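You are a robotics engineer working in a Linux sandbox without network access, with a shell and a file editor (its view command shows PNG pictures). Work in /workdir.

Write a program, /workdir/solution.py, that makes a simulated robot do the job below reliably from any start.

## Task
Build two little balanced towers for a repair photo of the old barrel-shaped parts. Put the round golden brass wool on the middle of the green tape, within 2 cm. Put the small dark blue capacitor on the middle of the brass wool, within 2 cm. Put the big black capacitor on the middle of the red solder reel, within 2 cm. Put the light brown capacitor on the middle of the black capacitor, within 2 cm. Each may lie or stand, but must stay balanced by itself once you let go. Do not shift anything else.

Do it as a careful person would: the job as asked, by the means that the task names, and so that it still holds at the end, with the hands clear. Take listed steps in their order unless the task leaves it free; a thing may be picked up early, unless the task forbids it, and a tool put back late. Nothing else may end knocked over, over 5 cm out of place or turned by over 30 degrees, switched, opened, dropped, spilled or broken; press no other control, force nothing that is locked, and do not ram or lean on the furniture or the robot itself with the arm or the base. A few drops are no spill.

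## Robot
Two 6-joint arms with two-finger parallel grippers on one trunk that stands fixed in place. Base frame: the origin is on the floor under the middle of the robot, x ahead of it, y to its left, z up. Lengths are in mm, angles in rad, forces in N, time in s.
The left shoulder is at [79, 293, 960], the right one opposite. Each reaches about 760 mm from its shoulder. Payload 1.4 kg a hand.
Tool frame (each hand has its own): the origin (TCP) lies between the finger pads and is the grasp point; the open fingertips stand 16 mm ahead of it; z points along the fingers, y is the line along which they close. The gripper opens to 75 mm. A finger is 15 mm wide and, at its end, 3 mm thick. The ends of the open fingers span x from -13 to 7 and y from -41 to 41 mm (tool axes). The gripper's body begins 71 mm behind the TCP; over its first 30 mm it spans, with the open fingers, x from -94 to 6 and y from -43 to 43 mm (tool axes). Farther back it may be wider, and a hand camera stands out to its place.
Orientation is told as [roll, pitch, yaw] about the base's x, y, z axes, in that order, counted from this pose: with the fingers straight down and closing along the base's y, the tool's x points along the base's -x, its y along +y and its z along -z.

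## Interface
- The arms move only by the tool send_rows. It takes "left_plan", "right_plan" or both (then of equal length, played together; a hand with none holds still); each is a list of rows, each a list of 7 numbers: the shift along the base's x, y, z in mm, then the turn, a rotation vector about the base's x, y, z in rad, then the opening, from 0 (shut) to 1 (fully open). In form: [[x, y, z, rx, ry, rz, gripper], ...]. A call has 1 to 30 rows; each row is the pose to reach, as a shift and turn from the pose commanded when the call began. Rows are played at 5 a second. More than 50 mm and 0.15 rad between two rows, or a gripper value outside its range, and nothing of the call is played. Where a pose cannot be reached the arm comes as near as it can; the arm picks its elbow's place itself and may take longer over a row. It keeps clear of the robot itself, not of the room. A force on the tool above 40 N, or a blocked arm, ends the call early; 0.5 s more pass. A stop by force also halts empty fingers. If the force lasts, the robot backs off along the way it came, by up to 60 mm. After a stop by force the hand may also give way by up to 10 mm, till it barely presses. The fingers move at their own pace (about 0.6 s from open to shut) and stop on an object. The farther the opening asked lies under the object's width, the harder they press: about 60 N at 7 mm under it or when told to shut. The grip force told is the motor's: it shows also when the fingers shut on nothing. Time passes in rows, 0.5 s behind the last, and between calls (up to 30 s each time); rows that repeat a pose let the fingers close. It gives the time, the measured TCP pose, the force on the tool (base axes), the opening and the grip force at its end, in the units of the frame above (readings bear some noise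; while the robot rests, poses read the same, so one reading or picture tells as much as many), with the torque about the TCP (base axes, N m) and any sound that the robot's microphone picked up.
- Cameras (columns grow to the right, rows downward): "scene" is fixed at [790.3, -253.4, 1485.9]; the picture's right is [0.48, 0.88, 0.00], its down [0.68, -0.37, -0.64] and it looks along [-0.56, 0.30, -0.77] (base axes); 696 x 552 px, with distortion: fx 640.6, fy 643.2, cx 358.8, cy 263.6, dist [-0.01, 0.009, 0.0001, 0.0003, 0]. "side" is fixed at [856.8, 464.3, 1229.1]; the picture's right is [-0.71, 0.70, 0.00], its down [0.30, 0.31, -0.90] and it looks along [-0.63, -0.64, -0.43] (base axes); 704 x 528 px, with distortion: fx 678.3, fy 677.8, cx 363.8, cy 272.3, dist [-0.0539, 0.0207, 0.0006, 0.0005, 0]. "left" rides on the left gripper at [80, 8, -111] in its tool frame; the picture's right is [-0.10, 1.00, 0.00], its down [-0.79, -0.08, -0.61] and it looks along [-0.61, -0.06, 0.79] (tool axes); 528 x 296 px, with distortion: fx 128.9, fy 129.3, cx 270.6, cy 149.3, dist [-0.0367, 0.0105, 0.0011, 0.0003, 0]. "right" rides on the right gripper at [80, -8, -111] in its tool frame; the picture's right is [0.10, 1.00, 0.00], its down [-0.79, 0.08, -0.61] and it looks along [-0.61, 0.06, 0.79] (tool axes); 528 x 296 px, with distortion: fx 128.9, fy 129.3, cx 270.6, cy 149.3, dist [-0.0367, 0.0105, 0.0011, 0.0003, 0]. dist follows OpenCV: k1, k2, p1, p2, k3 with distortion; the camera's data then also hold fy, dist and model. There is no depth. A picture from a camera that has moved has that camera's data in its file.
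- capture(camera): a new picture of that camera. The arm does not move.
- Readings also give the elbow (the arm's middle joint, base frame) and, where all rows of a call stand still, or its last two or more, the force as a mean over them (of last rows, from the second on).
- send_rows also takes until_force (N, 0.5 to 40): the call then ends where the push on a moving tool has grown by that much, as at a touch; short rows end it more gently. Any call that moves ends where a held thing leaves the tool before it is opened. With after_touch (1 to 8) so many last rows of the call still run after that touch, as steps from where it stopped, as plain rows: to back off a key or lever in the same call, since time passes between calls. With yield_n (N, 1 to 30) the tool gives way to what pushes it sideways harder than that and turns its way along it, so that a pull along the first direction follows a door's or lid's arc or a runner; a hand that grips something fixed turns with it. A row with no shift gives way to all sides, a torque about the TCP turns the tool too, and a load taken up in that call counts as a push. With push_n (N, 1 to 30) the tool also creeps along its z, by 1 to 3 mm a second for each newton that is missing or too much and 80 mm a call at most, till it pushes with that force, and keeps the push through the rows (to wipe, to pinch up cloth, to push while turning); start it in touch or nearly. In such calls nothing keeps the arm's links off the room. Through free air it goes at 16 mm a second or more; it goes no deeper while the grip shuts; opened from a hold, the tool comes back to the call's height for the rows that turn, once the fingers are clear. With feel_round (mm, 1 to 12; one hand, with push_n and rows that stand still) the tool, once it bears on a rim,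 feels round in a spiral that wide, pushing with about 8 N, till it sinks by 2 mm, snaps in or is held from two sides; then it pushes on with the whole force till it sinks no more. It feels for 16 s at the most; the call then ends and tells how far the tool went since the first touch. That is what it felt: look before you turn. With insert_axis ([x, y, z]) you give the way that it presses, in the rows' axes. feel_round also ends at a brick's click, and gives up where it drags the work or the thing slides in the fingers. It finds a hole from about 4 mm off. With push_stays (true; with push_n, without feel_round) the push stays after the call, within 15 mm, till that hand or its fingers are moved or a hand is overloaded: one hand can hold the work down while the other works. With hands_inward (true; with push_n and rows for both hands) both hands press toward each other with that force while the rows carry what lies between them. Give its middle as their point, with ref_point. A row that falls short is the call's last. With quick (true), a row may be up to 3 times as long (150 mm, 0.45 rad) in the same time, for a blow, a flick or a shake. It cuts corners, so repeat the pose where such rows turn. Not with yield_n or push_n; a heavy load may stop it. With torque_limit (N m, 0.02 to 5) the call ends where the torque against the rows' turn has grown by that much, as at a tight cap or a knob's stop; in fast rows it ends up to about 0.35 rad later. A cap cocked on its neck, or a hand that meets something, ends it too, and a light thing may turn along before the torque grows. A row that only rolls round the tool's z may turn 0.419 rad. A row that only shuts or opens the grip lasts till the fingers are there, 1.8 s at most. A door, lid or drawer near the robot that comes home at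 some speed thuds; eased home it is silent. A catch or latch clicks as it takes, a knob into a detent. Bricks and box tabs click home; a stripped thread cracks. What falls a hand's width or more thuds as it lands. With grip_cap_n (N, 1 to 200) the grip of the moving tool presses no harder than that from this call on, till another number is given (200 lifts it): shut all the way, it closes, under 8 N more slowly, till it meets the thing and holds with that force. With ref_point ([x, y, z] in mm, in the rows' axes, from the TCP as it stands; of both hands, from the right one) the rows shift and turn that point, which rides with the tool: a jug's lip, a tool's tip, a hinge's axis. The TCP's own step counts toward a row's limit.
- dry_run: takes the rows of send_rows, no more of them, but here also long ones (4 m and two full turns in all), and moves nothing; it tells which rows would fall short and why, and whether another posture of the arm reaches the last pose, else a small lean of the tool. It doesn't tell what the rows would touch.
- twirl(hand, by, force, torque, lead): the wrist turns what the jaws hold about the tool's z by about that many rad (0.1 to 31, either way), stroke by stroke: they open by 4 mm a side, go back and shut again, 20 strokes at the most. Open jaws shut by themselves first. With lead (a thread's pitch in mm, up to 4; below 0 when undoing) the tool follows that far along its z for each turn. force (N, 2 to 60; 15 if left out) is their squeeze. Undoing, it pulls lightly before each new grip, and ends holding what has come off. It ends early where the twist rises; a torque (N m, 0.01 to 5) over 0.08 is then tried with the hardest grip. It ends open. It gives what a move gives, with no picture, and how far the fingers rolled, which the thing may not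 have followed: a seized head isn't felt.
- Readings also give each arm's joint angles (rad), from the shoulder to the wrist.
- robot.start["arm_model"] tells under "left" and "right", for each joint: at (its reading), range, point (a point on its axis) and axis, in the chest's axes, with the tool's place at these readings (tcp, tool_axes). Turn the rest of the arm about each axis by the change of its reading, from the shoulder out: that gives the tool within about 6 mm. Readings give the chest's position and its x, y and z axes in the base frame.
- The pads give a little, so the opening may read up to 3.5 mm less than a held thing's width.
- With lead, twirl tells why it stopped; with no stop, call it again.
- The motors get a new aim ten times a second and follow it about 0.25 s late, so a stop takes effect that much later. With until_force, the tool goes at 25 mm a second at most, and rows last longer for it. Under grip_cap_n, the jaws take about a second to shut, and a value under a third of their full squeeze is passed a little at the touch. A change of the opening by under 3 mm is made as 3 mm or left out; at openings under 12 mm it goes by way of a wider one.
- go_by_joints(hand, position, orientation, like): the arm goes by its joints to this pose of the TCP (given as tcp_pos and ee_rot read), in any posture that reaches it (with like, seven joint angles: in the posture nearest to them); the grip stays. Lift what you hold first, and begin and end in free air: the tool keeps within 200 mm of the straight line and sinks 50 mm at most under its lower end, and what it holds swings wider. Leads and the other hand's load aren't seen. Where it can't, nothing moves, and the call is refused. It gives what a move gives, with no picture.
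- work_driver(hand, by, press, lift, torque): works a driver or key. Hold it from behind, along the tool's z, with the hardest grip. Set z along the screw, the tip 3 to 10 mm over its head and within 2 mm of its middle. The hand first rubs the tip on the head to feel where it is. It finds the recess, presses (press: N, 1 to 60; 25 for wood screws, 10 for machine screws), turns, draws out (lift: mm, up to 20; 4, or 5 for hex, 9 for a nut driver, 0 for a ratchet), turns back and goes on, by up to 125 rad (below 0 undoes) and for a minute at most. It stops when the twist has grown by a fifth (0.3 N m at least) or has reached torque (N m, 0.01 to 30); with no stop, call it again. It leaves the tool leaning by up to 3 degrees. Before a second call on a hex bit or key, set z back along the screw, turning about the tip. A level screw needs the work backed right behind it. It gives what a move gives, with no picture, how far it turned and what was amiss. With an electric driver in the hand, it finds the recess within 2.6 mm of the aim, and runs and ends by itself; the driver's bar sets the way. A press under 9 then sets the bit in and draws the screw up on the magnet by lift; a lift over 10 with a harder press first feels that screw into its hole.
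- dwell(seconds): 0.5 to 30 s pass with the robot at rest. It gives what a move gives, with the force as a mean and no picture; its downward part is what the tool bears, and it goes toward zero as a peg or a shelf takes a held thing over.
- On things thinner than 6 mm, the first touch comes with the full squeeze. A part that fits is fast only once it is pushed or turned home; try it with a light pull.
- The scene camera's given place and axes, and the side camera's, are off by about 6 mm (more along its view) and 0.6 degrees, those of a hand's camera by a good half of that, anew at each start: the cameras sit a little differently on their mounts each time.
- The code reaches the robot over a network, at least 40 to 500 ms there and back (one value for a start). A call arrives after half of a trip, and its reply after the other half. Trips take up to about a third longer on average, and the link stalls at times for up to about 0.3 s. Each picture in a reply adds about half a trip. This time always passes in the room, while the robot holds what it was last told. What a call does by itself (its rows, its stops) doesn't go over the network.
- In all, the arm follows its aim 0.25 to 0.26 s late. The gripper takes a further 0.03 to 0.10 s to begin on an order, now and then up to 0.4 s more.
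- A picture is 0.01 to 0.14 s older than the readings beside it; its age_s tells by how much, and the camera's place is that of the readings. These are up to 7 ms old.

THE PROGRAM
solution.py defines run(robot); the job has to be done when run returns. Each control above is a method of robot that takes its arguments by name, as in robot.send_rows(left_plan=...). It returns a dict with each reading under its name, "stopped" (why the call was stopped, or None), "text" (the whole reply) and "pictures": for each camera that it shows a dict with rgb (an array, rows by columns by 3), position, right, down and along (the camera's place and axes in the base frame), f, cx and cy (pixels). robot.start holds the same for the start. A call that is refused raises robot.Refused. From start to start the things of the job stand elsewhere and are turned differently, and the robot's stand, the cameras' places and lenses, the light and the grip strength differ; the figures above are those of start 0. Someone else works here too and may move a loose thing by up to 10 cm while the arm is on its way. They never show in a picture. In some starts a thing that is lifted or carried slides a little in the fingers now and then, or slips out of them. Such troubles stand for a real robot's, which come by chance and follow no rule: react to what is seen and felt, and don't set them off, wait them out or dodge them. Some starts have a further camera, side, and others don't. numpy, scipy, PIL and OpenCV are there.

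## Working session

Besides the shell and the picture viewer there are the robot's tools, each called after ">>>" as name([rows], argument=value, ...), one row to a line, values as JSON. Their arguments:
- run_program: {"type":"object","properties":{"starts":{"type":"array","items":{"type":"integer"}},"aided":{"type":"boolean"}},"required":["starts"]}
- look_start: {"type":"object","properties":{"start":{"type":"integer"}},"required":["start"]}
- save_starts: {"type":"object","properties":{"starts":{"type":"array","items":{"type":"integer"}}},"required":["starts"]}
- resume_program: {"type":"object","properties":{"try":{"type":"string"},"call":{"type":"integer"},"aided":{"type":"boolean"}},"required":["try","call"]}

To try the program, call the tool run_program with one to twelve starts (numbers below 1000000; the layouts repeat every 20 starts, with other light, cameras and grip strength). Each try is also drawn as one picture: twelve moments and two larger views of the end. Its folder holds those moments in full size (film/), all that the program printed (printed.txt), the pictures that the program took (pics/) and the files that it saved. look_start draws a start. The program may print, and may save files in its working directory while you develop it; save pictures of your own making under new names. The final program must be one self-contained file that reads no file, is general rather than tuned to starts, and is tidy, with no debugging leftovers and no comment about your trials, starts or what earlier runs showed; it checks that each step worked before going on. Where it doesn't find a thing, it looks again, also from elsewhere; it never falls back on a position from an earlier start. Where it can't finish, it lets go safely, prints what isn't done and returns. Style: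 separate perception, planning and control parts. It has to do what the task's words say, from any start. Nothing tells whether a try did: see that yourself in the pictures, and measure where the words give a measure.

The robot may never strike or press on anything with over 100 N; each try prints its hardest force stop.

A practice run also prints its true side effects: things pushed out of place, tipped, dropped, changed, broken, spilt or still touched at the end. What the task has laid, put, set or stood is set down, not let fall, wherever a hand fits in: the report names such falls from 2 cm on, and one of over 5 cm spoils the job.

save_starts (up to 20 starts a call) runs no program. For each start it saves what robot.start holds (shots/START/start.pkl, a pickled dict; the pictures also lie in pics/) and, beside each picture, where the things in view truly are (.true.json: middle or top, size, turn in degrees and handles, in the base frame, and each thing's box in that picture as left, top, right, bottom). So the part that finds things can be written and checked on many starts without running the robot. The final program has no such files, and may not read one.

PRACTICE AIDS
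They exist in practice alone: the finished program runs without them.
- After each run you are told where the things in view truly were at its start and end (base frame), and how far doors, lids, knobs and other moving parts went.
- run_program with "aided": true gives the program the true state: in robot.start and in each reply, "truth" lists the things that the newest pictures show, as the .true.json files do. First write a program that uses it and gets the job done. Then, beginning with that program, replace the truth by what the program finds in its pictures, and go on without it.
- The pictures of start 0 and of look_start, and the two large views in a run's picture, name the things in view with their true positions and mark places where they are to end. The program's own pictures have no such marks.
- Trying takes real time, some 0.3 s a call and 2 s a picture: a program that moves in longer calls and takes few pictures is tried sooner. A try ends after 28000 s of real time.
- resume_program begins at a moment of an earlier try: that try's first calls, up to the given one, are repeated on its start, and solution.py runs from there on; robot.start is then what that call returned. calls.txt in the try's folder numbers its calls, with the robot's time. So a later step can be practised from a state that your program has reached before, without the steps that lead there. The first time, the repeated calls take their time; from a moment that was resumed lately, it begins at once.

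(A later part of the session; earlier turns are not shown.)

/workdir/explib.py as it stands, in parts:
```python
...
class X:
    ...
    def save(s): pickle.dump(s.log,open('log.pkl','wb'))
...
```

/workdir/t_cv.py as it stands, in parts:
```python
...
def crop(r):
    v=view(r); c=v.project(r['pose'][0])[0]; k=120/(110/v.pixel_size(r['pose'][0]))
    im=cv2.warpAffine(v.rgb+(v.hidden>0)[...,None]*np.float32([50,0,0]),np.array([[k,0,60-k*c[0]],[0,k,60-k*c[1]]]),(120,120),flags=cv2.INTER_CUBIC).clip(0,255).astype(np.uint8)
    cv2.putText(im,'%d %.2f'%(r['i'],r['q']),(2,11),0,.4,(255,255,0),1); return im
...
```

```bash
cd /workdir && ls runs | tail -30; cat runs/033_start215/verb.txt | head -120; cat t_rec.py; cat t_at.py; cat x_resume.py x_drop.py
```

```text
026_start213
026_start214
026_start215
026_start216
026_start217
027_start215
028_start215
029_start215
030_start40
030_start41
030_start42
030_start43
030_start44
030_start45
030_start46
030_start47
030_start48
030_start49
030_start50
030_start55
031_start51
031_start52
031_start53
031_start54
031_start56
031_start57
032_start50
032_start58
032_start59
033_start215
      quality brown None 0.76 [0.77, 0.13, 0.11, -0.07, 0.0, 6.72]
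   search brown [(0.76, '[430.2   0.  789. ]', None, '')]
      brown sc 0.78 sur  0.5 nz 15.2 [ 0.2 -0.2 23.4] [0.7 0.6 3.4] sd [0.2 0.2 6.3]
      quality brown None 0.76 [0.77, 0.12, 0.17, -0.01, 0.0, 6.79]
   recover brown scene True [429.7   1.6 788.8] None roll 0 true [421.   8. 789.]
      quality blue None 0.50 [0.76, -0.35, -0.06, 0.85, 0.0, 7.21]
      quality blue None 0.00 
      quality blue None 0.04 [0.66, -1.98, 0.17, -1.19, 0.02, 2.47]
      quality blue None 0.08 [0.37, -0.26, -0.01, -1.76, 0.0, 3.7]
      quality blue None 0.08 [0.53, -1.61, 0.4, -1.07, 0.0, 5.57]
      quality blue None 0.10 [0.36, -0.62, 0.2, -0.87, 1.14, 7.04]
      quality blue None 0.15 [0.5, -0.29, 0.33, -1.0, 0.0, 1.37]
   search blue [(0.5, '[ 493.6 -117.3  787.8]', None, ''), (0.15, '[635.3 173.  787.8]', None, ''), (0.1, '[662.1  16.9 787.8]', None, ''), (0.08, '[645.1  -1.4 787.8]', None, '')]
      blue  sc 0.84 sur  1.3 nz 25.0 [  0.2   0.6 -13.8] [1.2 1.7 6.7] sd [0.3 0.1 6. ]
      quality blue None 0.49 [0.73, -0.32, 0.05, 0.85, 0.0, 7.54]
   recover blue scene True [ 493.9 -118.   788. ] None roll 0 true [ 484.4 -109.6  788. ]
#1 capture left
#2 r 2 [ -2.3  -2.2 -15.2] [3.5 4.8 3.6] -> [ 267.3 -442.4 1001.9] F [-2.4, 2.3, -1.8] w 74.4 
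#3 capture right
#4 l 8 [ 0.4 -0.5 50. ] [1.7 1.2 0.5] -> [ 270.   443.1 1032.2] F [-4.0, -1.3, -3.0] w 74.9 
#5 l 8 [ -0.4   0.5 -50. ] [-1.7 -1.2 -0.5] -> [271.3 445.5 982.6] F [2.2, 1.6, 2.3] w 74.9 
#6 r 8 [ 0.4  0.5 50. ] [-1.7  1.2 -0.5] -> [ 270.6 -444.2 1032.6] F [-4.2, 1.0, -3.6] w 74.4 
#7 r 8 [ -0.4  -0.5 -50. ] [ 1.7 -1.2  0.5] -> [ 268.9 -442.7  983.1] F [3.8, -2.3, 3.1] w 74.4 
#8 l 1 [-0.8 -1.4 17.4] [0.2 0.3 0. ] -> [267.9 443.2 995.6] F [-1.1, -0.8, -2.2] w 74.9 
#9 r 1 [ 1.6 -1.2 16.9] [-0.3  0.1  0.3] -> [ 269.  -443.1  997.5] F [-2.0, 2.7, -2.4] w 74.4 
#10 capture scene
      brown sc 0.78 sur  0.3 nz 15.4 [-0.   0.  13.6] [-0.1  0.2  3.3] sd [0.2 0.2 7.1]
      blue  sc 0.83 sur  0.6 nz 23.4 [ -0.   -0.1 -19.4] [0.2 1.5 3.7] sd [0.3 0.1 6.2]
      wool  sc 0.80 sur  0.9 nz 36.3 [ 3.9  6.5 -3.1] [ 0.1 -2.7] sd [0.2 0.4 1.3]
      reel  sc 0.69 sur  0.5 nz 26.3 [ 1.8  1.  10.5] [ 2.  -0.1] sd [0.1 0.1 3.3]
      tape  sc 0.80 sur  0.1 nz 20.9 [1.  0.1 3. ] [ 0.1 -0.3] sd [0.1 0.2 1.3]
      black sc 0.83 sur 32.8 nz 12.6 [ 0.4 21.9 28.8] [ 0.9 -0.6 -0.5] sd [0.1 0.1 3.6]
      black sc 0.83 sur 25.1 nz 12.1 [ 0.5 21.8 25.1] [ 1.  -0.7  0.1] sd [0.1 0.1 2.8]
      black sc 0.57 sur 29.3 nz 20.5 [ -3.6  22.3 -11.8] [ 1.5 -1.  14.4] sd [ 0.5  0.3 16.3]
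      black sc 0.83 sur 19.7 nz 19.4 [ 6.1 18.3 26.3] [-0.  -2.  -7.4] sd [0.2 0.2 5.8]
      black sc 0.88 sur 24.6 nz 12.9 [ 0.7 21.6 18.7] [ 1.3  1.2 -1.4] sd [0.1 0.1 3.6]
      quality black None 0.80 [0.82, 0.23, -0.05, -0.09, 0.0, 3.37]
      quality black None 0.31 [0.85, 0.25, -0.08, -0.01, 0.0, 1.0]
      quality black None 0.25 [0.77, 0.6, -0.08, 0.03, 0.0, 1.01]
      quality black None -0.00 [-0.0, -0.01, -0.12, -0.01, 0.0, 1.21]
      quality black None -0.00 [-0.0, 1.19, -0.24, 0.12, 0.0, 1.25]
      quality black None 0.55 [0.69, 0.24, -0.14, -0.05, 0.0, 2.14]
      quality black None 0.26 [0.28, 0.37, -0.08, -0.04, 0.0, 3.38]
      quality black reel -0.00 [-0.0, 0.13, 0.0, 0.0, 0.0, 1.2]
      quality black reel 0.04 [0.08, 0.28, 0.0, 0.0, 0.0, 1.32]
      quality black reel -0.00 [-0.0, 0.13, 0.0, 0.0, 0.0, 0.97]
      quality black reel -0.00 [-0.0, 0.88, 0.0, 0.0, 0.0, 1.02]
      quality black None 0.07 [0.55, -1.38, -0.08, 0.44, 0.0, 0.98]
      quality black None 0.22 [0.77, 0.73, -0.12, -0.01, 0.0, 1.0]
      quality black tape -0.00 [-0.0, 0.41, 0.0, 0.0, 0.0, 1.14]
      quality black None 0.00 [0.0, 1.16, -0.15, 0.14, 0.0, 1.02]
      quality black None 0.18 [0.53, 0.35, -0.15, 0.28, 0.0, 0.99]
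      quality black tape 0.00 [0.0, 0.24, 0.0, 0.0, 0.0, 1.06]
      quality black None 0.32 [0.85, 0.24, -0.08, -0.02, 0.0, 1.02]
      quality black None 0.09 [0.34, 0.73, -0.09, 0.24, 0.0, 0.94]
      quality black None 0.03 [0.44, 1.81, -0.16, 0.27, 0.0, 0.83]
      quality black None 0.08 [0.65, -1.92, -0.05, 0.06, 0.0, 1.93]
      quality black None -0.00 [-0.0, 1.2, -0.16, 0.38, 0.0, 1.36]
      quality black tape 0.00 [0.01, -0.01, 0.0, 0.0, 0.0, 0.99]
      quality black wool 0.01 [0.04, -0.4, 0.0, 0.0, 0.0, 1.05]
      quality black wool -0.00 [-0.0, 0.23, 0.0, 0.0, 0.0, 0.82]
      quality black wool -0.00 [-0.0, -0.11, 0.0, 0.0, 0.0, 1.13]
      quality black wool 0.01 [0.03, 0.3, 0.0, 0.0, 0.0, 1.06]
      quality black tape -0.00 [-0.0, -0.2, 0.0, 0.0, 0.0, 0.87]
   search black [(0.8, '[409.2 -68.7 790.2]', None, ''), (0.55, '[404.5 -71.8 790.2]', None, ''), (0.32, '[412.5 -59.4 790.2]', None, ''), (0.31, '[412.6 -59.5 790.2]', None, '')]
      black sc 0.83 sur  0.3 nz 11.9 [ 0.1 -0.3 27.4] [-0.4  0.4  0.4] sd [0.1 0.1 3.8]
      quality black None 0.78 [0.81, 0.28, -0.05, -0.09, 0.0, 2.85]
   recover black scene True [409.  -68.2 790.1] None roll 0 true [407.5 -69.4 791. ]
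   seen ['black', 'blue', 'brown', 'reel', 'tape', 'wool'] 
SURVEY {'tape': '[ 0.7  0.3 -0.9]', 'reel': '[ 0.8 -0.2 -0.9]', 'wool': '[ 0.5 -1.  -0.6]', 'brown': '[ 1.3  1.3 -0.9]', 'black': '[ 1.6  1.1 -0.9]', 'blue': '[ 3.1 -1.9 -0.9]'} bench 779.1
PLAN blue wool ('right', 'cost 0.3 lean 25 head 20', 'wool') call 11
PLAN blue wool ('right', 'cost 0.3 lean 25 head 20', 'wool') call 11
#11 r 13 [ 189.1  320.7 -145.5] [ -3.5 -25.7  53.5] -> [ 458.8 -124.2  857.3] F [-6.6, -4.2, 0.1] w 35.4 
#12 capture right
      black sc 0.82 sur  6.4 nz  8.7 [10.  16.3  6.1] [ 1.3  2.4 -0.5] sd [0.1 0.1 0.5]
      wool  sc 0.72 sur  3.5 nz 31.4 [-0.7  9.8 14. ] [-1.7 -5.7] sd [ 1.4  0.6 12. ]
      brown sc 0.79 sur  3.2 nz 15.4 [-3.8  0.8 11.9] [1.2 3.6 0.4] sd [0.2 0.2 4.9]
      reel  sc 0.60 sur  1.4 nz 25.5 [ 1.9 -1.7  1. ] [ 0.1 -0.4] sd [0.4 0.3 5.6]
      tape  sc 0.78 sur  1.0 nz 15.6 [-0.3  1.1 -3.7] [0.8 1. ] sd [0.5 0.5 2.6]
      blue  sc 0.05 sur  1.2 nz  6.0 [ 2.9  0.8 -0.8] [-0.7  3.1 -1.6] sd [0.2 0.3 3.2]
      blue  sc 0.00 sur  0.3 nz  7.0 [ 2.8  0.6 -1.9] [ 0.2  1.  -0.9] sd [0.4 0.4 5.9]
      blue  sc -0.00 sur  0.4 nz  6.2 [ 2.9  0.7 -0.8] [-2.   0.9  1.3] sd [0.3 0.3 3.3]
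      blue  sc 0.22 sur  0.4 nz  5.9 [ 2.9  0.7 -1.2] [1.1 2.1 0.9] sd [0.2 0.3 3.1]
      blue  sc 0.02 sur  2.1 nz  6.7 [ 4.1  2.  13.2] [ 9.  -6.8 -1.1] sd [ 0.7  0.6 10.2]
Setback: the dark blue capacitor does not lie as it did.
#13 r 12 [-190.6 -312.3  148.4] [  4.   21.2 -57.4] -> [ 269.  -436.1  998.1] F [0.3, 1.4, -2.2] w 35.4 
#14 capture scene
      tape  sc 0.80 sur  0.0 nz 21.0 [-0.   0.   1.7] [ 0.2 -0.3] sd [0.1 0.2 1.3]
      brown sc 0.78 sur  0.4 nz 15.4 [ 0.1 -0.2 21.5] [0.9 1.6 0.9] sd [0.2 0.2 7.6]
      black sc 0.83 sur  0.6 nz 12.0 [ 0.3  0.3 17.4] [1.  0.2 0.4] sd [0.1 0.1 4. ]
      reel  sc 0.69 sur  0.3 nz 26.2 [0.  0.  6.3] [2.  0.2] sd [0.1 0.1 3.6]
      wool  sc 0.72 sur  1.6 nz 36.6 [0.2 1.4 2.8] [-3.  -4.3] sd [0.2 0.3 0.9]
      quality blue wool 0.00 [0.0, 0.32, 0.0, 0.0, 0.0, 0.99]
      quality blue tape -0.00 [-0.0, -0.06, 0.0, 0.0, 0.0, 1.12]
      quality blue tape -0.00 [-0.0, -0.19, 0.0, 0.0, 0.0, 1.82]
      quality blue None 0.28 [0.78, -0.02, 0.12, -0.93, 0.0, 1.45]
      quality blue tape -0.00 [-0.0, -0.0, 0.0, 0.0, 0.0, 1.23]
      quality blue wool 0.01 [0.02, -0.2, 0.0, 0.0, 0.0, 0.9]
      quality blue wool -0.00 [-0.0, -0.61, 0.0, 0.0, 0.0, 0.98]
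      quality blue wool -0.00 [-0.0, 0.23, 0.0, 0.0, 0.0, 0.9]
      quality blue tape 0.00 [0.0, 0.76, 0.0, 0.0, 0.0, 1.14]
      quality blue None -0.00 [-0.0, -0.05, 0.11, -1.08, 0.0, 1.05]
      quality blue reel -0.00 [-0.0, 0.33, 0.0, 0.0, 0.0, 0.94]
      quality blue reel -0.00 [-0.0, 0.88, 0.0, 0.0, 0.0, 0.9]
      quality blue reel 0.02 [0.05, 0.2, 0.0, 0.0, 0.0, 1.28]
      quality blue reel -0.00 [-0.0, 0.9, 0.0, 0.0, 0.0, 1.29]
      quality blue None 0.00 
      quality blue None 0.00 
      quality blue None -0.00 [-0.0, -0.11, 0.18, -1.18, 0.0, 1.0]
      quality blue None -0.00 [-0.0, -0.06, 0.11, -1.09, 0.0, 0.94]
      quality blue None 0.50 [0.76, -0.37, 0.05, 0.83, 0.0, 8.09]
      quality blue None 0.00 
      quality blue None -0.00 [-0.0, -0.2, 0.12, -1.13, 0.0, 1.13]
      quality blue None -0.00 [-0.0, -0.02, 0.18, -1.1, 0.0, 1.04]
      quality blue None 0.03 [0.55, -1.52, 0.19, -1.07, 0.0, 0.88]
      quality blue None -0.00 [-0.0, 0.77, 0.18, -1.15, 0.0, 1.06]
      quality blue None 0.23 [0.76, 0.13, 0.12, -0.92, 0.0, 1.22]
      quality blue None 0.65 [0.72, 0.18, -0.09, 0.38, 0.0, 2.94]
      quality blue None -0.00 [-0.0, 0.19, 0.93, -1.86, 0.0, 2.89]
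      quality blue None 0.04 [0.43, -0.92, 0.11, -0.95, 0.0, 0.56]
from rp import *
import os,b_see,c_find
exec(os.environ.get('PATCH',''))
def TR(w,view,name,res,sur):
    if name==N and sys._getframe(2).f_code.co_name!='oddness' and os.environ.get('V'): print('     roll %4.0f yaw %4.0f sc %.2f sur %.1f nz %.1f'%(np.degrees(roll_of(res.pose)),np.degrees(yaw_of(res.pose)),res.score,sur,res.noise),res.amounts[:3])
d_world.TRACE=TR
for a in sys.argv[1:]:
    d,i,N=a.split(':'); i=int(i); r=Run('runs/'+d); w=pickle.load(open(f'at/{d}_{i}.pkl','rb')); cam=r.L[i][1]['camera']; v=w.view(cam,r.pic(i,cam)); T=r.T[i]
    ok=w.recognises(v,N) if cam in HANDS else (w.observe(v,[N],[N]),w.backdrop and w.backdrop.compare(v),w.knows(N) or w.recover(v,N))[2]
    off=np.mean([w.poses[n].p-tc(T,n) for n in KINDS if n!=N and w.knows(n)],0)
    print(a,cam,ok,'err',w.poses[N].p-tc(T,N)-off,'roll %.0f yaw %.0f'%(np.degrees(roll_of(w.poses[N])),np.degrees(yaw_of(w.poses[N]))),'true',T[SH[N]]['tilt'],T[SH[N]]['yaw'],'END'*int(on_end(w.body(N))),np.round(c_find.DEBUG[-1:],2).tolist())
# cache the world before given calls: python3 t_at.py RUN call...
from rp import *
import os
r=Run(sys.argv[1]); todo=set(map(int,sys.argv[2:])); os.makedirs('at',exist_ok=True)
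def before(s,w,v,e):
    if e[0]=='view' and e[2] in todo:
        w.mounts={h:Pose(*p) for h,p in e[3].items()}
        pickle.dump(w,open('at/%s_%d.pkl'%(os.path.basename(r.d),e[2]),'wb')); todo.remove(e[2])
        if not todo: raise StopIteration
try: r.play(before)
except StopIteration: pass

# resume hook: build a full start from fresh readings; things that are on towers are seeded from the truth
_init=Spy.__init__
def _resume(s,r):
    st=dict(r.start)
    if 'arm_model' not in st: st['arm_model']=pickle.load(open('/workdir/shots/20/start.pkl','rb'))['arm_model']
    st.update(r.dwell(seconds=.5)); st['pictures']={}
    for c in('scene','side','left','right'):
        try: q=r.capture(camera=c); st['pictures'][c]=q['pictures'][c]; s.note('x',{},q)
        except r.Refused: pass
    LOG.clear(); s.r=r; s.start=st; s.Refused=r.Refused; s.n=0; s.note('start',{},st)
Spy.__init__=_resume
_rec=World.recover
def _seed(w,v,n):
    if n in('tape','reel','wool','black') and n not in w.sought:
        w.sought.add(n); w.rest(Body(n,Pose(tc(n),lying(np.radians(TRUTH[SH[n]]['yaw'])) if KINDS[n].length else np.eye(3))),{'wool':'tape','black':'reel'}.get(n),5.); return True
    return _rec(w,v,n)
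World.recover=_seed
spy(Job,'calibrate',after=lambda s,r:[a.anchor() for a in s.arms.values() if a.adrift])
spy(Arm,'__init__',after=lambda s,r,*a:setattr(s,'adrift',True))
spy(Planner,'plan',after=lambda s,r,n,sup:P(VERB[-1]))
spy(Job,'put',after=lambda s,r,t:P(VERB[-1],{n:(tc(n).round().tolist(),TRUTH[SH[n]]['tilt']) for n in('blue','brown')}))
spy(Planner,'__init__',after=lambda s,r,w:setattr(s,'footprint',cv2.convexHull(np.float32([(407,-119),(498,-146),(461,140),(396,77),(510,-25),(514,119)]))))

# fault injection: things slip once while carried, some from higher up and tilted
SLIPPED=set(); INJ={}
_send=Spy.send_rows
def _slip_send(s,**kw):
    h='left' if 'left_plan' in kw else 'right'; rows=kw[h+'_plan']; n=INJ.get('load')
    if n and n not in SLIPPED and len(rows)>=3 and np.hypot(*rows[-1][:2])>25:
        SLIPPED.add(n); rng=np.random.default_rng(int(abs(s.start['left_tcp_pos'][0])*10)+len(SLIPPED))
        if rng.random()<PDROP and n!='wool':
            k=int(rng.integers(2,len(rows)+1)); rows=[list(r) for r in rows[:k]]
            s.r.send_rows(**{h+'_plan':rows})
            y=INJ['arm'].pose.R[:,1]*0.14*rng.choice([1,1,-1])
            s.r.send_rows(**{h+'_plan':[[0,0,9*i,*(y*i),0] for i in range(1,6)]})
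            r=dict(_send(s,**{h+'_plan':[[0]*6+[.6]]*3+[[0]*7]*4})); r['stopped']='slip'; P('INJECT slip',n,np.array(r[h+'_tcp_pos']),'call',len(LOG)); return r
    return _send(s,**kw)
PDROP=1
Spy.send_rows=_slip_send
spy(Arm,'follow',before=lambda s,p:INJ.update(load=s.load,arm=s),after=lambda s,r,p:INJ.clear())
spy(Job,'clear_up',before=lambda s:INJ.clear())
spy(Job,'survey',after=lambda s,r:P('  after survey',{n:(s.world.supports.get(n),s.world.knows(n),str(tc(n)),TRUTH[SH[n]]['tilt'],'err %.0f'%np.linalg.norm(s.world.poses[n].p-tc(n))) for n in KINDS if n in s.world.poses and tc(n) is not None and (not s.world.knows(n) or np.linalg.norm(s.world.poses[n].p-tc(n))>14)}) if not all(map(s.world.knows,KINDS)) or any(tc(n) is not None and np.linalg.norm(s.world.poses[n].p-tc(n))>16 for n in KINDS) else 0)
```

```bash
cd /workdir && grep -n -E "^(Setback|PLAN|#[0-9]+ capture right)|  blue  sc" runs/033_start215/verb.txt | cut -c1-130 | sed -n 1,140p; cat rp.py
```

```text
14:      blue  sc 0.84 sur  1.3 nz 25.0 [  0.2   0.6 -13.8] [1.2 1.7 6.7] sd [0.3 0.1 6. ]
19:#3 capture right
28:      blue  sc 0.83 sur  0.6 nz 23.4 [ -0.   -0.1 -19.4] [0.2 1.5 3.7] sd [0.3 0.1 6.2]
71:PLAN blue wool ('right', 'cost 0.3 lean 25 head 20', 'wool') call 11
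72:PLAN blue wool ('right', 'cost 0.3 lean 25 head 20', 'wool') call 11
74:#12 capture right
80:      blue  sc 0.05 sur  1.2 nz  6.0 [ 2.9  0.8 -0.8] [-0.7  3.1 -1.6] sd [0.2 0.3 3.2]
81:      blue  sc 0.00 sur  0.3 nz  7.0 [ 2.8  0.6 -1.9] [ 0.2  1.  -0.9] sd [0.4 0.4 5.9]
82:      blue  sc -0.00 sur  0.4 nz  6.2 [ 2.9  0.7 -0.8] [-2.   0.9  1.3] sd [0.3 0.3 3.3]
83:      blue  sc 0.22 sur  0.4 nz  5.9 [ 2.9  0.7 -1.2] [1.1 2.1 0.9] sd [0.2 0.3 3.1]
84:      blue  sc 0.02 sur  2.1 nz  6.7 [ 4.1  2.  13.2] [ 9.  -6.8 -1.1] sd [ 0.7  0.6 10.2]
85:Setback: the dark blue capacitor does not lie as it did.
122:      blue  sc 0.76 sur  0.1 nz 25.1 [0.4 0.1 9.2] [0.1 1.7 0.6] sd [ 0.6  0.3 12.6]
127:PLAN blue wool ('right', 'cost 1.9 lean 25 head 21', 'wool') call 15
128:PLAN blue wool ('right', 'cost 1.9 lean 25 head 21', 'wool') call 15
130:#16 capture right
136:      blue  sc 0.00 sur  1.1 nz  6.6 [-0.7 -0.7 -5. ] [ 5.2  3.2 10.1] sd [ 0.9  1.  15.2]
137:      blue  sc 0.00 sur  0.2 nz  6.4 [ 0.  -0.   1.1] [ 3.7  5.3 -0.7] sd [ 0.9  0.9 13.7]
138:      blue  sc 0.68 sur  0.6 nz  6.2 [-4.8 -0.3 -1.1] [0.4 0.4 0.2] sd [0.4 0.4 6. ]
139:      blue  sc 0.00 sur  4.3 nz  6.6 [-5.   0.6 17.6] [ 4.8  7.8 13.5] sd [ 0.7  0.6 10.1]
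140:      blue  sc 0.70 sur  0.7 nz  6.2 [-4.7 -0.2 -1.8] [ 0.5  0.3 -4.6] sd [0.4 0.4 6. ]
141:      blue  sc 0.16 sur  0.8 nz  6.8 [-4.7  0.   2.6] [0.6 1.2 5.2] sd [0.5 0.4 6.2]
142:      blue  sc 0.70 sur  0.7 nz  6.1 [-4.6 -0.3 -2.6] [ 0.7  0.9 -4.8] sd [0.4 0.4 6.2]
143:      blue  sc 0.71 sur  1.1 nz  6.2 [-4.6 -0.2  0.1] [ 0.6  0.  -6.8] sd [0.4 0.4 6.1]
144:      blue  sc 0.71 sur  0.7 nz  6.2 [-4.9  0.1  1.7] [ 1.6 -1.8 -0.3] sd [0.4 0.4 6.3]
145:      blue  sc 0.01 sur  0.5 nz  5.5 [2.8 0.7 2.1] [ 5.7 -2.3 -1. ] sd [ 0.8  0.9 11.6]
146:      blue  sc 0.01 sur  1.3 nz  6.3 [-3.2  0.6 15.4] [ 4.  -5.6 -5. ] sd [ 0.8  0.8 14.4]
147:      blue  sc 0.64 sur  1.2 nz  6.5 [-4.6  0.2 10.9] [-3.2 -3.4 -6.1] sd [ 0.8  0.7 13.1]
148:      blue  sc 0.15 sur  1.1 nz  6.4 [-4.1 -0.   7.3] [8.9 2.8 0.8] sd [ 0.7  0.7 12.6]
149:      blue  sc 0.68 sur  2.6 nz  6.6 [-5.1  0.6 20.7] [-7.9  2.5  8. ] sd [ 0.8  0.7 13.5]
150:      blue  sc 0.68 sur  4.0 nz  6.6 [-5.8  0.8 25. ] [ 8.9  4.9 -3. ] sd [ 0.7  0.7 12.1]
151:      blue  sc 0.68 sur  3.1 nz  6.7 [-5.   0.7 20.6] [-4.1  6.9  9.5] sd [ 0.7  0.6 11.4]
152:      blue  sc 0.68 sur  2.9 nz  6.6 [-5.7  0.8 22.9] [2.4 6.5 2.2] sd [ 0.8  0.7 11.9]
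155:#18 capture right
158:      blue  sc 0.40 sur  1.0 nz  5.4 [ 0.6  0.5 -3.1] [ 0.5  1.8 -4.5] sd [0.2 0.3 2.1]
165:#20 capture right
171:      blue  sc 0.29 sur  0.8 nz  6.2 [-0.4  0.2 -0. ] [ 0.   0.7 -4.1] sd [0.2 0.3 3.2]
172:      blue  sc 0.31 sur  0.0 nz  6.2 [-0.5  0.1  0.8] [-0.   0.5 -0.3] sd [0.2 0.3 3.2]
173:      blue  sc 0.24 sur  0.4 nz  6.1 [-0.4  0.3 -1.7] [-2.  -1.   4.5] sd [0.2 0.3 3.9]
174:      blue  sc 0.30 sur  0.0 nz  6.3 [-0.5  0.1  1.3] [-0.1  0.8 -1.1] sd [0.2 0.3 3.1]
175:      blue  sc 0.04 sur  1.6 nz  7.7 [ 5.5  2.6 12.1] [ 5.   2.6 -2.7] sd [ 1.   0.8 11.5]
176:      blue  sc 0.30 sur  0.0 nz  6.3 [-0.5  0.  -0.6] [ 0.4  1.  -0.1] sd [0.2 0.3 3.1]
177:      blue  sc 0.08 sur  0.2 nz  6.1 [-0.6  0.2  1.3] [ 1.1 -1.4 -2.4] sd [0.2 0.3 3.9]
178:      blue  sc 0.29 sur  0.4 nz  6.3 [-0.5  0.3  0.3] [ 0.1 -1.1 -7.2] sd [0.2 0.3 3.2]
179:      blue  sc 0.31 sur  0.1 nz  6.1 [-0.7  0.2  3.2] [-0.9  0.6  0.8] sd [0.2 0.3 3.4]
180:      blue  sc -0.00 sur  6.8 nz  6.6 [ -0.1  -6.8 -11.5] [  4.1 -23.8  -7.4] sd [0.5 0.7 8.2]
181:      blue  sc 0.23 sur  4.4 nz  7.8 [-1.9 -2.8 -4.6] [18.9 -8.   9.9] sd [0.6 0.8 8.9]
182:      blue  sc 0.21 sur  7.5 nz  7.9 [-4.9 -8.1 -1.9] [13.2 -0.6 -5.1] sd [0.8 1.  7.8]
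183:      blue  sc 0.06 sur  0.3 nz  6.2 [-0.6  0.9  5.3] [-0.4  0.5  2.9] sd [0.2 0.3 3.3]
184:      blue  sc 0.17 sur  8.6 nz  6.5 [ 4.7 -9.3 -3. ] [-15.8  -2.6  -4.2] sd [0.7 0.7 7.5]
185:      blue  sc 0.08 sur  6.1 nz  6.6 [  0.5  -7.2 -12.1] [14.8 17.5 -0.1] sd [0.6 0.6 8.2]
186:      blue  sc 0.11 sur  9.1 nz  5.8 [ 4.6 -9.6 -2.6] [-9.3 11.1  7.5] sd [0.6 0.6 8.1]
187:      blue  sc 0.07 sur  0.8 nz  6.0 [-0.7  0.7  8. ] [ 0.8  0.  -2.4] sd [0.2 0.3 3.7]
214:Setback: the dark blue capacitor does not show where it was.
226:      blue  sc 0.15 sur  4.4 nz 24.5 [ 0.1  1.1 33.7] [ 3.2 -3.2 -3.6] sd [0.4 0.2 6.6]
227:      blue  sc 0.21 sur  9.0 nz 34.2 [-0.2 -0.9 14.5] [ 1.5 -1.2 29. ] sd [ 1.2  0.9 34.4]
228:      blue  sc 0.18 sur  1.2 nz 24.1 [-0.   0.4 10.8] [ 5.8 -0.  -5.7] sd [0.6 0.3 9.5]
229:      blue  sc 0.22 sur  2.1 nz 33.1 [-0.1 -2.3 17.2] [ 0.5 -1.  11.7] sd [ 1.   0.8 24.9]
230:      blue  sc 0.83 sur  1.7 nz 25.4 [ -0.3   2.4 -19.9] [1.5 1.9 7. ] sd [0.2 0.1 5.7]
231:      blue  sc 0.19 sur 16.1 nz 34.6 [ -1.    1.7 -33.3] [-1.5 -2.  50.6] sd [ 1.   1.4 38.4]
232:      blue  sc 0.76 sur  0.7 nz 25.4 [-0.1 -3.2  9. ] [0.  2.9 1.3] sd [ 0.7  0.3 12.8]
233:      blue  sc 0.05 sur  1.2 nz 21.6 [ 0.   1.7 17.5] [-3.2  0.1  5.3] sd [0.3 0.1 4.5]
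234:      blue  sc 0.88 sur  8.1 nz 14.0 [  0.1 -10.   -1.9] [ -0.1   0.1 -10.9] sd [0.4 0.2 7.1]
235:      blue  sc 0.21 sur  0.8 nz 33.0 [-1.1 -2.6 -0.1] [-3.8 -3.9 -3.3] sd [ 1.   0.7 23.2]
236:      blue  sc 0.21 sur  0.7 nz 33.5 [ -0.8  -2.7 -18.3] [ 0.  -3.4  1.5] sd [ 1.1  0.9 30.1]
237:      blue  sc 0.13 sur  0.4 nz 24.0 [-0.7  0.8 11.6] [ 1.1 -0.   3.1] sd [0.4 0.2 7.3]
238:      blue  sc 0.21 sur  1.7 nz 33.8 [-1.1 -3.5 -6.4] [ 4.3 -4.3  9.3] sd [ 1.2  0.7 23.4]
239:      blue  sc 0.83 sur  1.8 nz 26.1 [ -0.6   2.3 -14.2] [ 1.6 -1.4 -7.5] sd [0.4 0.2 8.5]
240:      blue  sc 0.06 sur  1.5 nz 22.1 [-0.5  1.7  5. ] [-0.8  0.  -7.3] sd [0.3 0.1 5.5]
241:      blue  sc 0.75 sur  0.9 nz 25.8 [ 0.  -3.2 14. ] [ 0.2 -5.2 -1.4] sd [ 0.6  0.3 13.4]
242:      blue  sc 0.88 sur  8.0 nz 13.7 [ 0.2 -9.9  4.3] [-1.7 -1.6 10.7] sd [0.3 0.2 6.2]
246:PLAN blue wool ('right', 'cost 2.9 lean 40 head 20', 'wool') call 25
247:PLAN blue wool ('right', 'cost 2.9 lean 40 head 20', 'wool') call 25
249:#26 capture right
255:      blue  sc 0.09 sur  1.1 nz  6.2 [ 2.9 -0.2  1.7] [-2.2  1.  -3.6] sd [0.4 0.4 3.9]
256:      blue  sc 0.09 sur  0.4 nz  6.2 [ 2.8 -0.5  1.9] [-1.9 -0.3 -3.7] sd [0.4 0.4 3.9]
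257:      blue  sc 0.01 sur  0.8 nz  6.3 [ 2.8 -0.2  0.1] [-2.5 -0.5  7.6] sd [0.4 0.4 3.9]
258:      blue  sc 0.16 sur  0.4 nz  6.2 [ 2.9 -0.1  1. ] [-0.1  2.8  1.4] sd [0.4 0.4 3.8]
259:      blue  sc 0.62 sur  1.0 nz  6.2 [ 2.7 -0.2  0.5] [ -0.7  -1.5 -11.3] sd [0.4 0.4 3.9]
260:      blue  sc 0.63 sur  1.8 nz  6.4 [ 3.1 -0.4  2.4] [  0.4   3.1 -13.6] sd [0.4 0.4 3.9]
261:      blue  sc 0.63 sur  1.3 nz  6.2 [ 2.7 -0.2  0.4] [  0.2  -2.  -12. ] sd [0.4 0.4 4. ]
262:      blue  sc 0.62 sur  0.2 nz  6.2 [ 2.5 -0.3  0.4] [ 0.8 -0.4 -0.1] sd [0.4 0.4 3.8]
263:      blue  sc 0.63 sur  0.3 nz  6.2 [ 2.9 -0.4  0.5] [ 2.4 -0.2  1.2] sd [0.4 0.4 4. ]
264:      blue  sc 0.03 sur  2.0 nz  8.7 [ 4.7  1.4 23.6] [ 4.3 -1.6 -8.8] sd [ 0.9  0.9 17. ]
265:      blue  sc 0.14 sur  2.1 nz  8.5 [ 5.4  0.6 -2.6] [ 2.6  3.6 16.2] sd [ 0.9  0.9 16.8]
266:      blue  sc 0.14 sur  2.3 nz  9.2 [-0.8 -0.4 -8.5] [-10.2   7.3 -11.4] sd [ 0.9  0.9 12.4]
267:      blue  sc 0.52 sur  4.1 nz  8.7 [ 5.   1.6 38.6] [ 5.5 -1.8 -3.5] sd [ 0.9  1.  18. ]
268:      blue  sc 0.45 sur  4.3 nz  8.8 [ 5.   1.6 39.5] [-6.6  4.  -8.5] sd [ 0.9  0.9 19.5]
269:      blue  sc 0.49 sur  3.6 nz  8.9 [ 4.9  1.5 30.3] [ -3.4   4.4 -25.7] sd [ 0.9  1.  16.6]
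270:      blue  sc 0.48 sur  1.8 nz  8.8 [ 5.1  0.8 12.6] [ -1.8  -0.8 -16.9] sd [ 0.9  1.  18.7]
271:      blue  sc 0.58 sur  3.5 nz  9.2 [ 2.9  1.4 25.6] [ 1.5  3.3 13.5] sd [ 0.8  0.8 14.8]
274:#28 capture right
276:      blue  sc 0.50 sur  7.0 nz  6.4 [ 2.1  1.2 -2.7] [-0.2 -1.7  0.3] sd [0.3 0.2 1.9]
284:#30 capture right
290:      blue  sc 0.12 sur  4.2 nz  6.7 [-0.8 -0.6 -3.3] [  0.4  -0.2 -11.7] sd [0.2 0.1 1.7]
291:      blue  sc 0.11 sur  0.2 nz  6.7 [-1.  -0.7 -3.1] [-0.6 -0.   2.2] sd [0.2 0.1 1.7]
292:      blue  sc 0.11 sur  0.1 nz  6.7 [-1.  -0.7 -2.7] [-0.2 -0.5 -0.5] sd [0.2 0.1 1.7]
293:      blue  sc 0.11 sur  0.1 nz  6.7 [-1.  -0.7 -2.7] [-0.5  0.2 -0.5] sd [0.2 0.1 1.7]
294:      blue  sc 0.11 sur  0.3 nz  6.7 [-1.  -0.6 -2.6] [ 0.3 -0.1 -4.5] sd [0.2 0.1 1.5]
295:      blue  sc 0.15 sur  0.1 nz  6.7 [-1.  -0.7 -3. ] [-0.3  0.5  0.7] sd [0.2 0.1 1.6]
296:      blue  sc 0.05 sur  3.5 nz 14.7 [ 1.   3.1 24.4] [ 1.1 -6.9 -6.5] sd [ 0.7  0.9 14.2]
297:      blue  sc 0.22 sur  0.3 nz  6.8 [-0.8 -0.7 -3.4] [-0.7 -0.5 -3.2] sd [0.1 0.1 1.5]
298:      blue  sc 0.18 sur  8.9 nz 13.4 [15.1 -1.6 10. ] [10.6  6.6 -4. ] sd [0.7 0.5 8.6]
299:      blue  sc 0.02 sur  0.4 nz 11.5 [-1.3  0.4  2.5] [-0.9 -3.  -1.1] sd [0.4 0.3 7.7]
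300:      blue  sc 0.01 sur  1.8 nz 11.6 [-1.3  0.6  7. ] [-0.6 -2.8 12.7] sd [0.5 0.4 7.8]
301:      blue  sc 0.02 sur  0.8 nz 11.7 [-1.6  0.5 10.6] [-0.   0.3  1.8] sd [0.5 0.3 7.1]
302:      blue  sc 0.03 sur  1.0 nz 11.7 [-1.5  0.4 11. ] [ 0.   1.2 -2.5] sd [0.5 0.4 7. ]
303:      blue  sc 0.01 sur  0.8 nz 11.8 [-1.6  0.5 10.3] [-0.3  1.7  0.7] sd [0.5 0.4 7.4]
304:      blue  sc 0.04 sur  0.8 nz 11.9 [-1.6  0.4 11.2] [-1.1  0.4  0.7] sd [0.5 0.4 8.7]
305:      blue  sc 0.00 sur  1.6 nz 13.4 [-1.3  0.7 16. ] [ 5.1  2.  -2.2] sd [0.8 0.5 9.4]
306:      blue  sc 0.23 sur  9.5 nz 12.0 [10.  -3.8  8.8] [ 7.1 -1.8 -7.8] sd [0.6 0.6 8.3]
334:Setback: the dark blue capacitor does not show where it was.
346:      blue  sc 0.15 sur  6.9 nz 25.5 [ 1.   1.5 27.8] [-5.2 -4.1  4.2] sd [ 0.5  0.2 10. ]
347:      blue  sc 0.23 sur  0.7 nz 32.4 [ 0.1 -3.1 -6.5] [ 0.9  1.8 -3.4] sd [ 1.1  0.8 26.8]
348:      blue  sc 0.22 sur  0.6 nz 32.3 [ 0.4 -3.1 -3.6] [-0.2 -0.2 -3.3] sd [ 0.9  0.7 25.9]
349:      blue  sc 0.05 sur  1.1 nz 21.9 [0.6 1.7 9.6] [-3.6  0.6  5.5] sd [0.3 0.1 4.5]
350:      blue  sc 0.23 sur  0.6 nz 32.7 [ 0.6 -2.9 -9.5] [ 1.1 -2.1 -2.7] sd [ 0.9  0.7 26.9]
351:      blue  sc 0.88 sur  7.5 nz 13.6 [ 1.1 -9.7  7.4] [-3.   3.5 -9.2] sd [0.3 0.2 6.1]
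352:      blue  sc 0.15 sur  0.4 nz 24.1 [ 0.2  0.9 13. ] [ 2.5 -0.5 -2.9] sd [0.3 0.2 7. ]
353:      blue  sc 0.76 sur  0.9 nz 25.3 [ 0.8 -3.2 21. ] [0.6 4.6 1.3] sd [ 0.6  0.3 13.4]
354:      blue  sc 0.83 sur  1.8 nz 25.4 [ 0.6  2.4 -9.3] [3.2 2.6 7. ] sd [0.2 0.1 5.7]
355:      blue  sc 0.22 sur  1.8 nz 33.7 [ 0.1 -3.6 -3.3] [ 0.7 -1.2 11.2] sd [ 1.   0.8 28.3]
356:      blue  sc 0.05 sur  1.2 nz 22.1 [0.4 1.7 7.9] [-2.9 -0.6 -6. ] sd [0.3 0.1 4.5]
357:      blue  sc 0.21 sur  1.9 nz 33.9 [ -0.1  -3.4 -19.6] [-0.3 -1.2 10.3] sd [ 1.1  0.8 29. ]
358:      blue  sc 0.87 sur  7.9 nz 14.0 [ 1.4 -9.7 13.7] [-5.7 -6.2  8.9] sd [0.4 0.2 8.2]
359:      blue  sc 0.21 sur  3.3 nz 32.1 [-0.2 -1.5 -1.8] [ -2.7  -2.3 -16.2] sd [ 1.2  0.8 23.7]
360:      blue  sc 0.75 sur  1.6 nz 25.5 [ 1.1 -3.2 25.9] [ 0.7 -9.2 -1.3] sd [ 0.6  0.3 14.4]
361:      blue  sc 0.13 sur  0.3 nz 24.7 [0.4 0.8 8.3] [3.8 0.4 2.3] sd [ 0.6  0.3 10.7]
362:      blue  sc 0.83 sur  1.5 nz 26.1 [ -0.2   2.3 -17.6] [ 0.4  0.3 -6.6] sd [0.3 0.2 7.4]
366:PLAN blue wool ('right', 'cost 4.1 lean 25 head 20', 'wool') call 35
367:PLAN blue wool ('right', 'cost 4.1 lean 25 head 20', 'wool') call 35
369:#36 capture right
375:      blue  sc 0.06 sur  1.3 nz  5.6 [2.9 0.  3.5] [-2.9  2.2 -4.7] sd [0.3 0.3 3.7]
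376:      blue  sc 0.02 sur  0.5 nz  5.7 [2.8 0.  4.6] [-2.2  2.  -1.7] sd [0.5 0.4 4.9]
377:      blue  sc -0.00 sur  0.4 nz  6.0 [2.7 0.1 3.2] [-3.   0.3  0. ] sd [0.3 0.3 3.6]
378:      blue  sc 0.22 sur  1.2 nz  5.5 [2.9 0.1 3.5] [-0.5  3.8  6.6] sd [0.4 0.3 3.8]
379:      blue  sc 0.64 sur  0.5 nz  5.8 [ 2.8 -0.1  2.4] [-1.4 -2.3 -4. ] sd [0.3 0.3 3.4]
380:      blue  sc 0.69 sur  0.4 nz  5.6 [2.8 0.  2. ] [ 2.   2.5 -1.6] sd [0.3 0.3 3.2]
381:      blue  sc 0.69 sur  0.5 nz  5.6 [2.8 0.1 2.8] [-0.2 -2.9 -2.6] sd [0.3 0.3 3.2]
382:      blue  sc 0.69 sur  1.0 nz  5.6 [2.8 0.1 1.8] [ 2.5  0.3 -7.2] sd [0.3 0.2 3.1]
import sys,glob,pickle,json; sys.path.insert(0,'src')
from dev import SH,picfiles
import d_world
from d_world import *
np.set_printoptions(precision=1,suppress=True,linewidth=200)
def tc(T,n):
    t=T.get(SH[n])
    if not t: return None
    c=np.array(t['centre'],float); y=np.radians(t['yaw']); o={'reel':(-10.5,-7.5),'black':(2,0),'blue':(1.7,0)}.get(n,(0,0))
    return c+turn(UP,y)@[*o,{'tape':.5,'wool':-2.3}.get(n,0)]
class Run:
    def __init__(s,d):
        s.d=d; s.L,s.EV=pickle.load(open(d+'/log.pkl','rb')); s.PF=picfiles(d); s.T=[]; T={}
        for k,kw,r in s.L:
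            T=dict(T); T.update({t['name']:t for t in r.get('truth') or []}); s.T.append(T)
    def pic(s,i,cam):
        f=s.PF[i] if i else f'{s.d}/pics/000_{cam}.png'
        return dict(s.L[i][2]['pictures'][cam],rgb=cv2.imread(f)[...,::-1].copy())
    def play(s,before=None,after=None):
        w=None; v=None
        for e in s.EV:
            name,a,i,m=e
            if w is None: w=World(s.L[0][2])
            if before and before(s,w,v,e): continue
            r=None
            if name=='follow':
                if i: w.follow(a[0],s.L[i][2])
            elif name=='view': w.mounts={h:Pose(*p) for h,p in m.items()}; v=w.view(a[0],s.pic(i,a[0]))
            elif name in('observe','recognises','recover'): r=getattr(w,name)(v,*a[1:])
            elif hasattr(w,name): getattr(w,name)(*a)
            if after: after(s,w,v,e,r)
```

```bash
cd /workdir && python3 -c "
from PIL import Image
ims=[Image.open(f'runs/033_start215/pics/{i}_right.png') for i in (116,118,120)]
W=Image.new('RGB',(3*600,600))
for k,im in enumerate(ims): W.paste(im.crop((190,60,350,220)).resize((600,600),Image.BICUBIC),(600*k,0))
W.save('v/m.png')"
```

```text
(no output)
```

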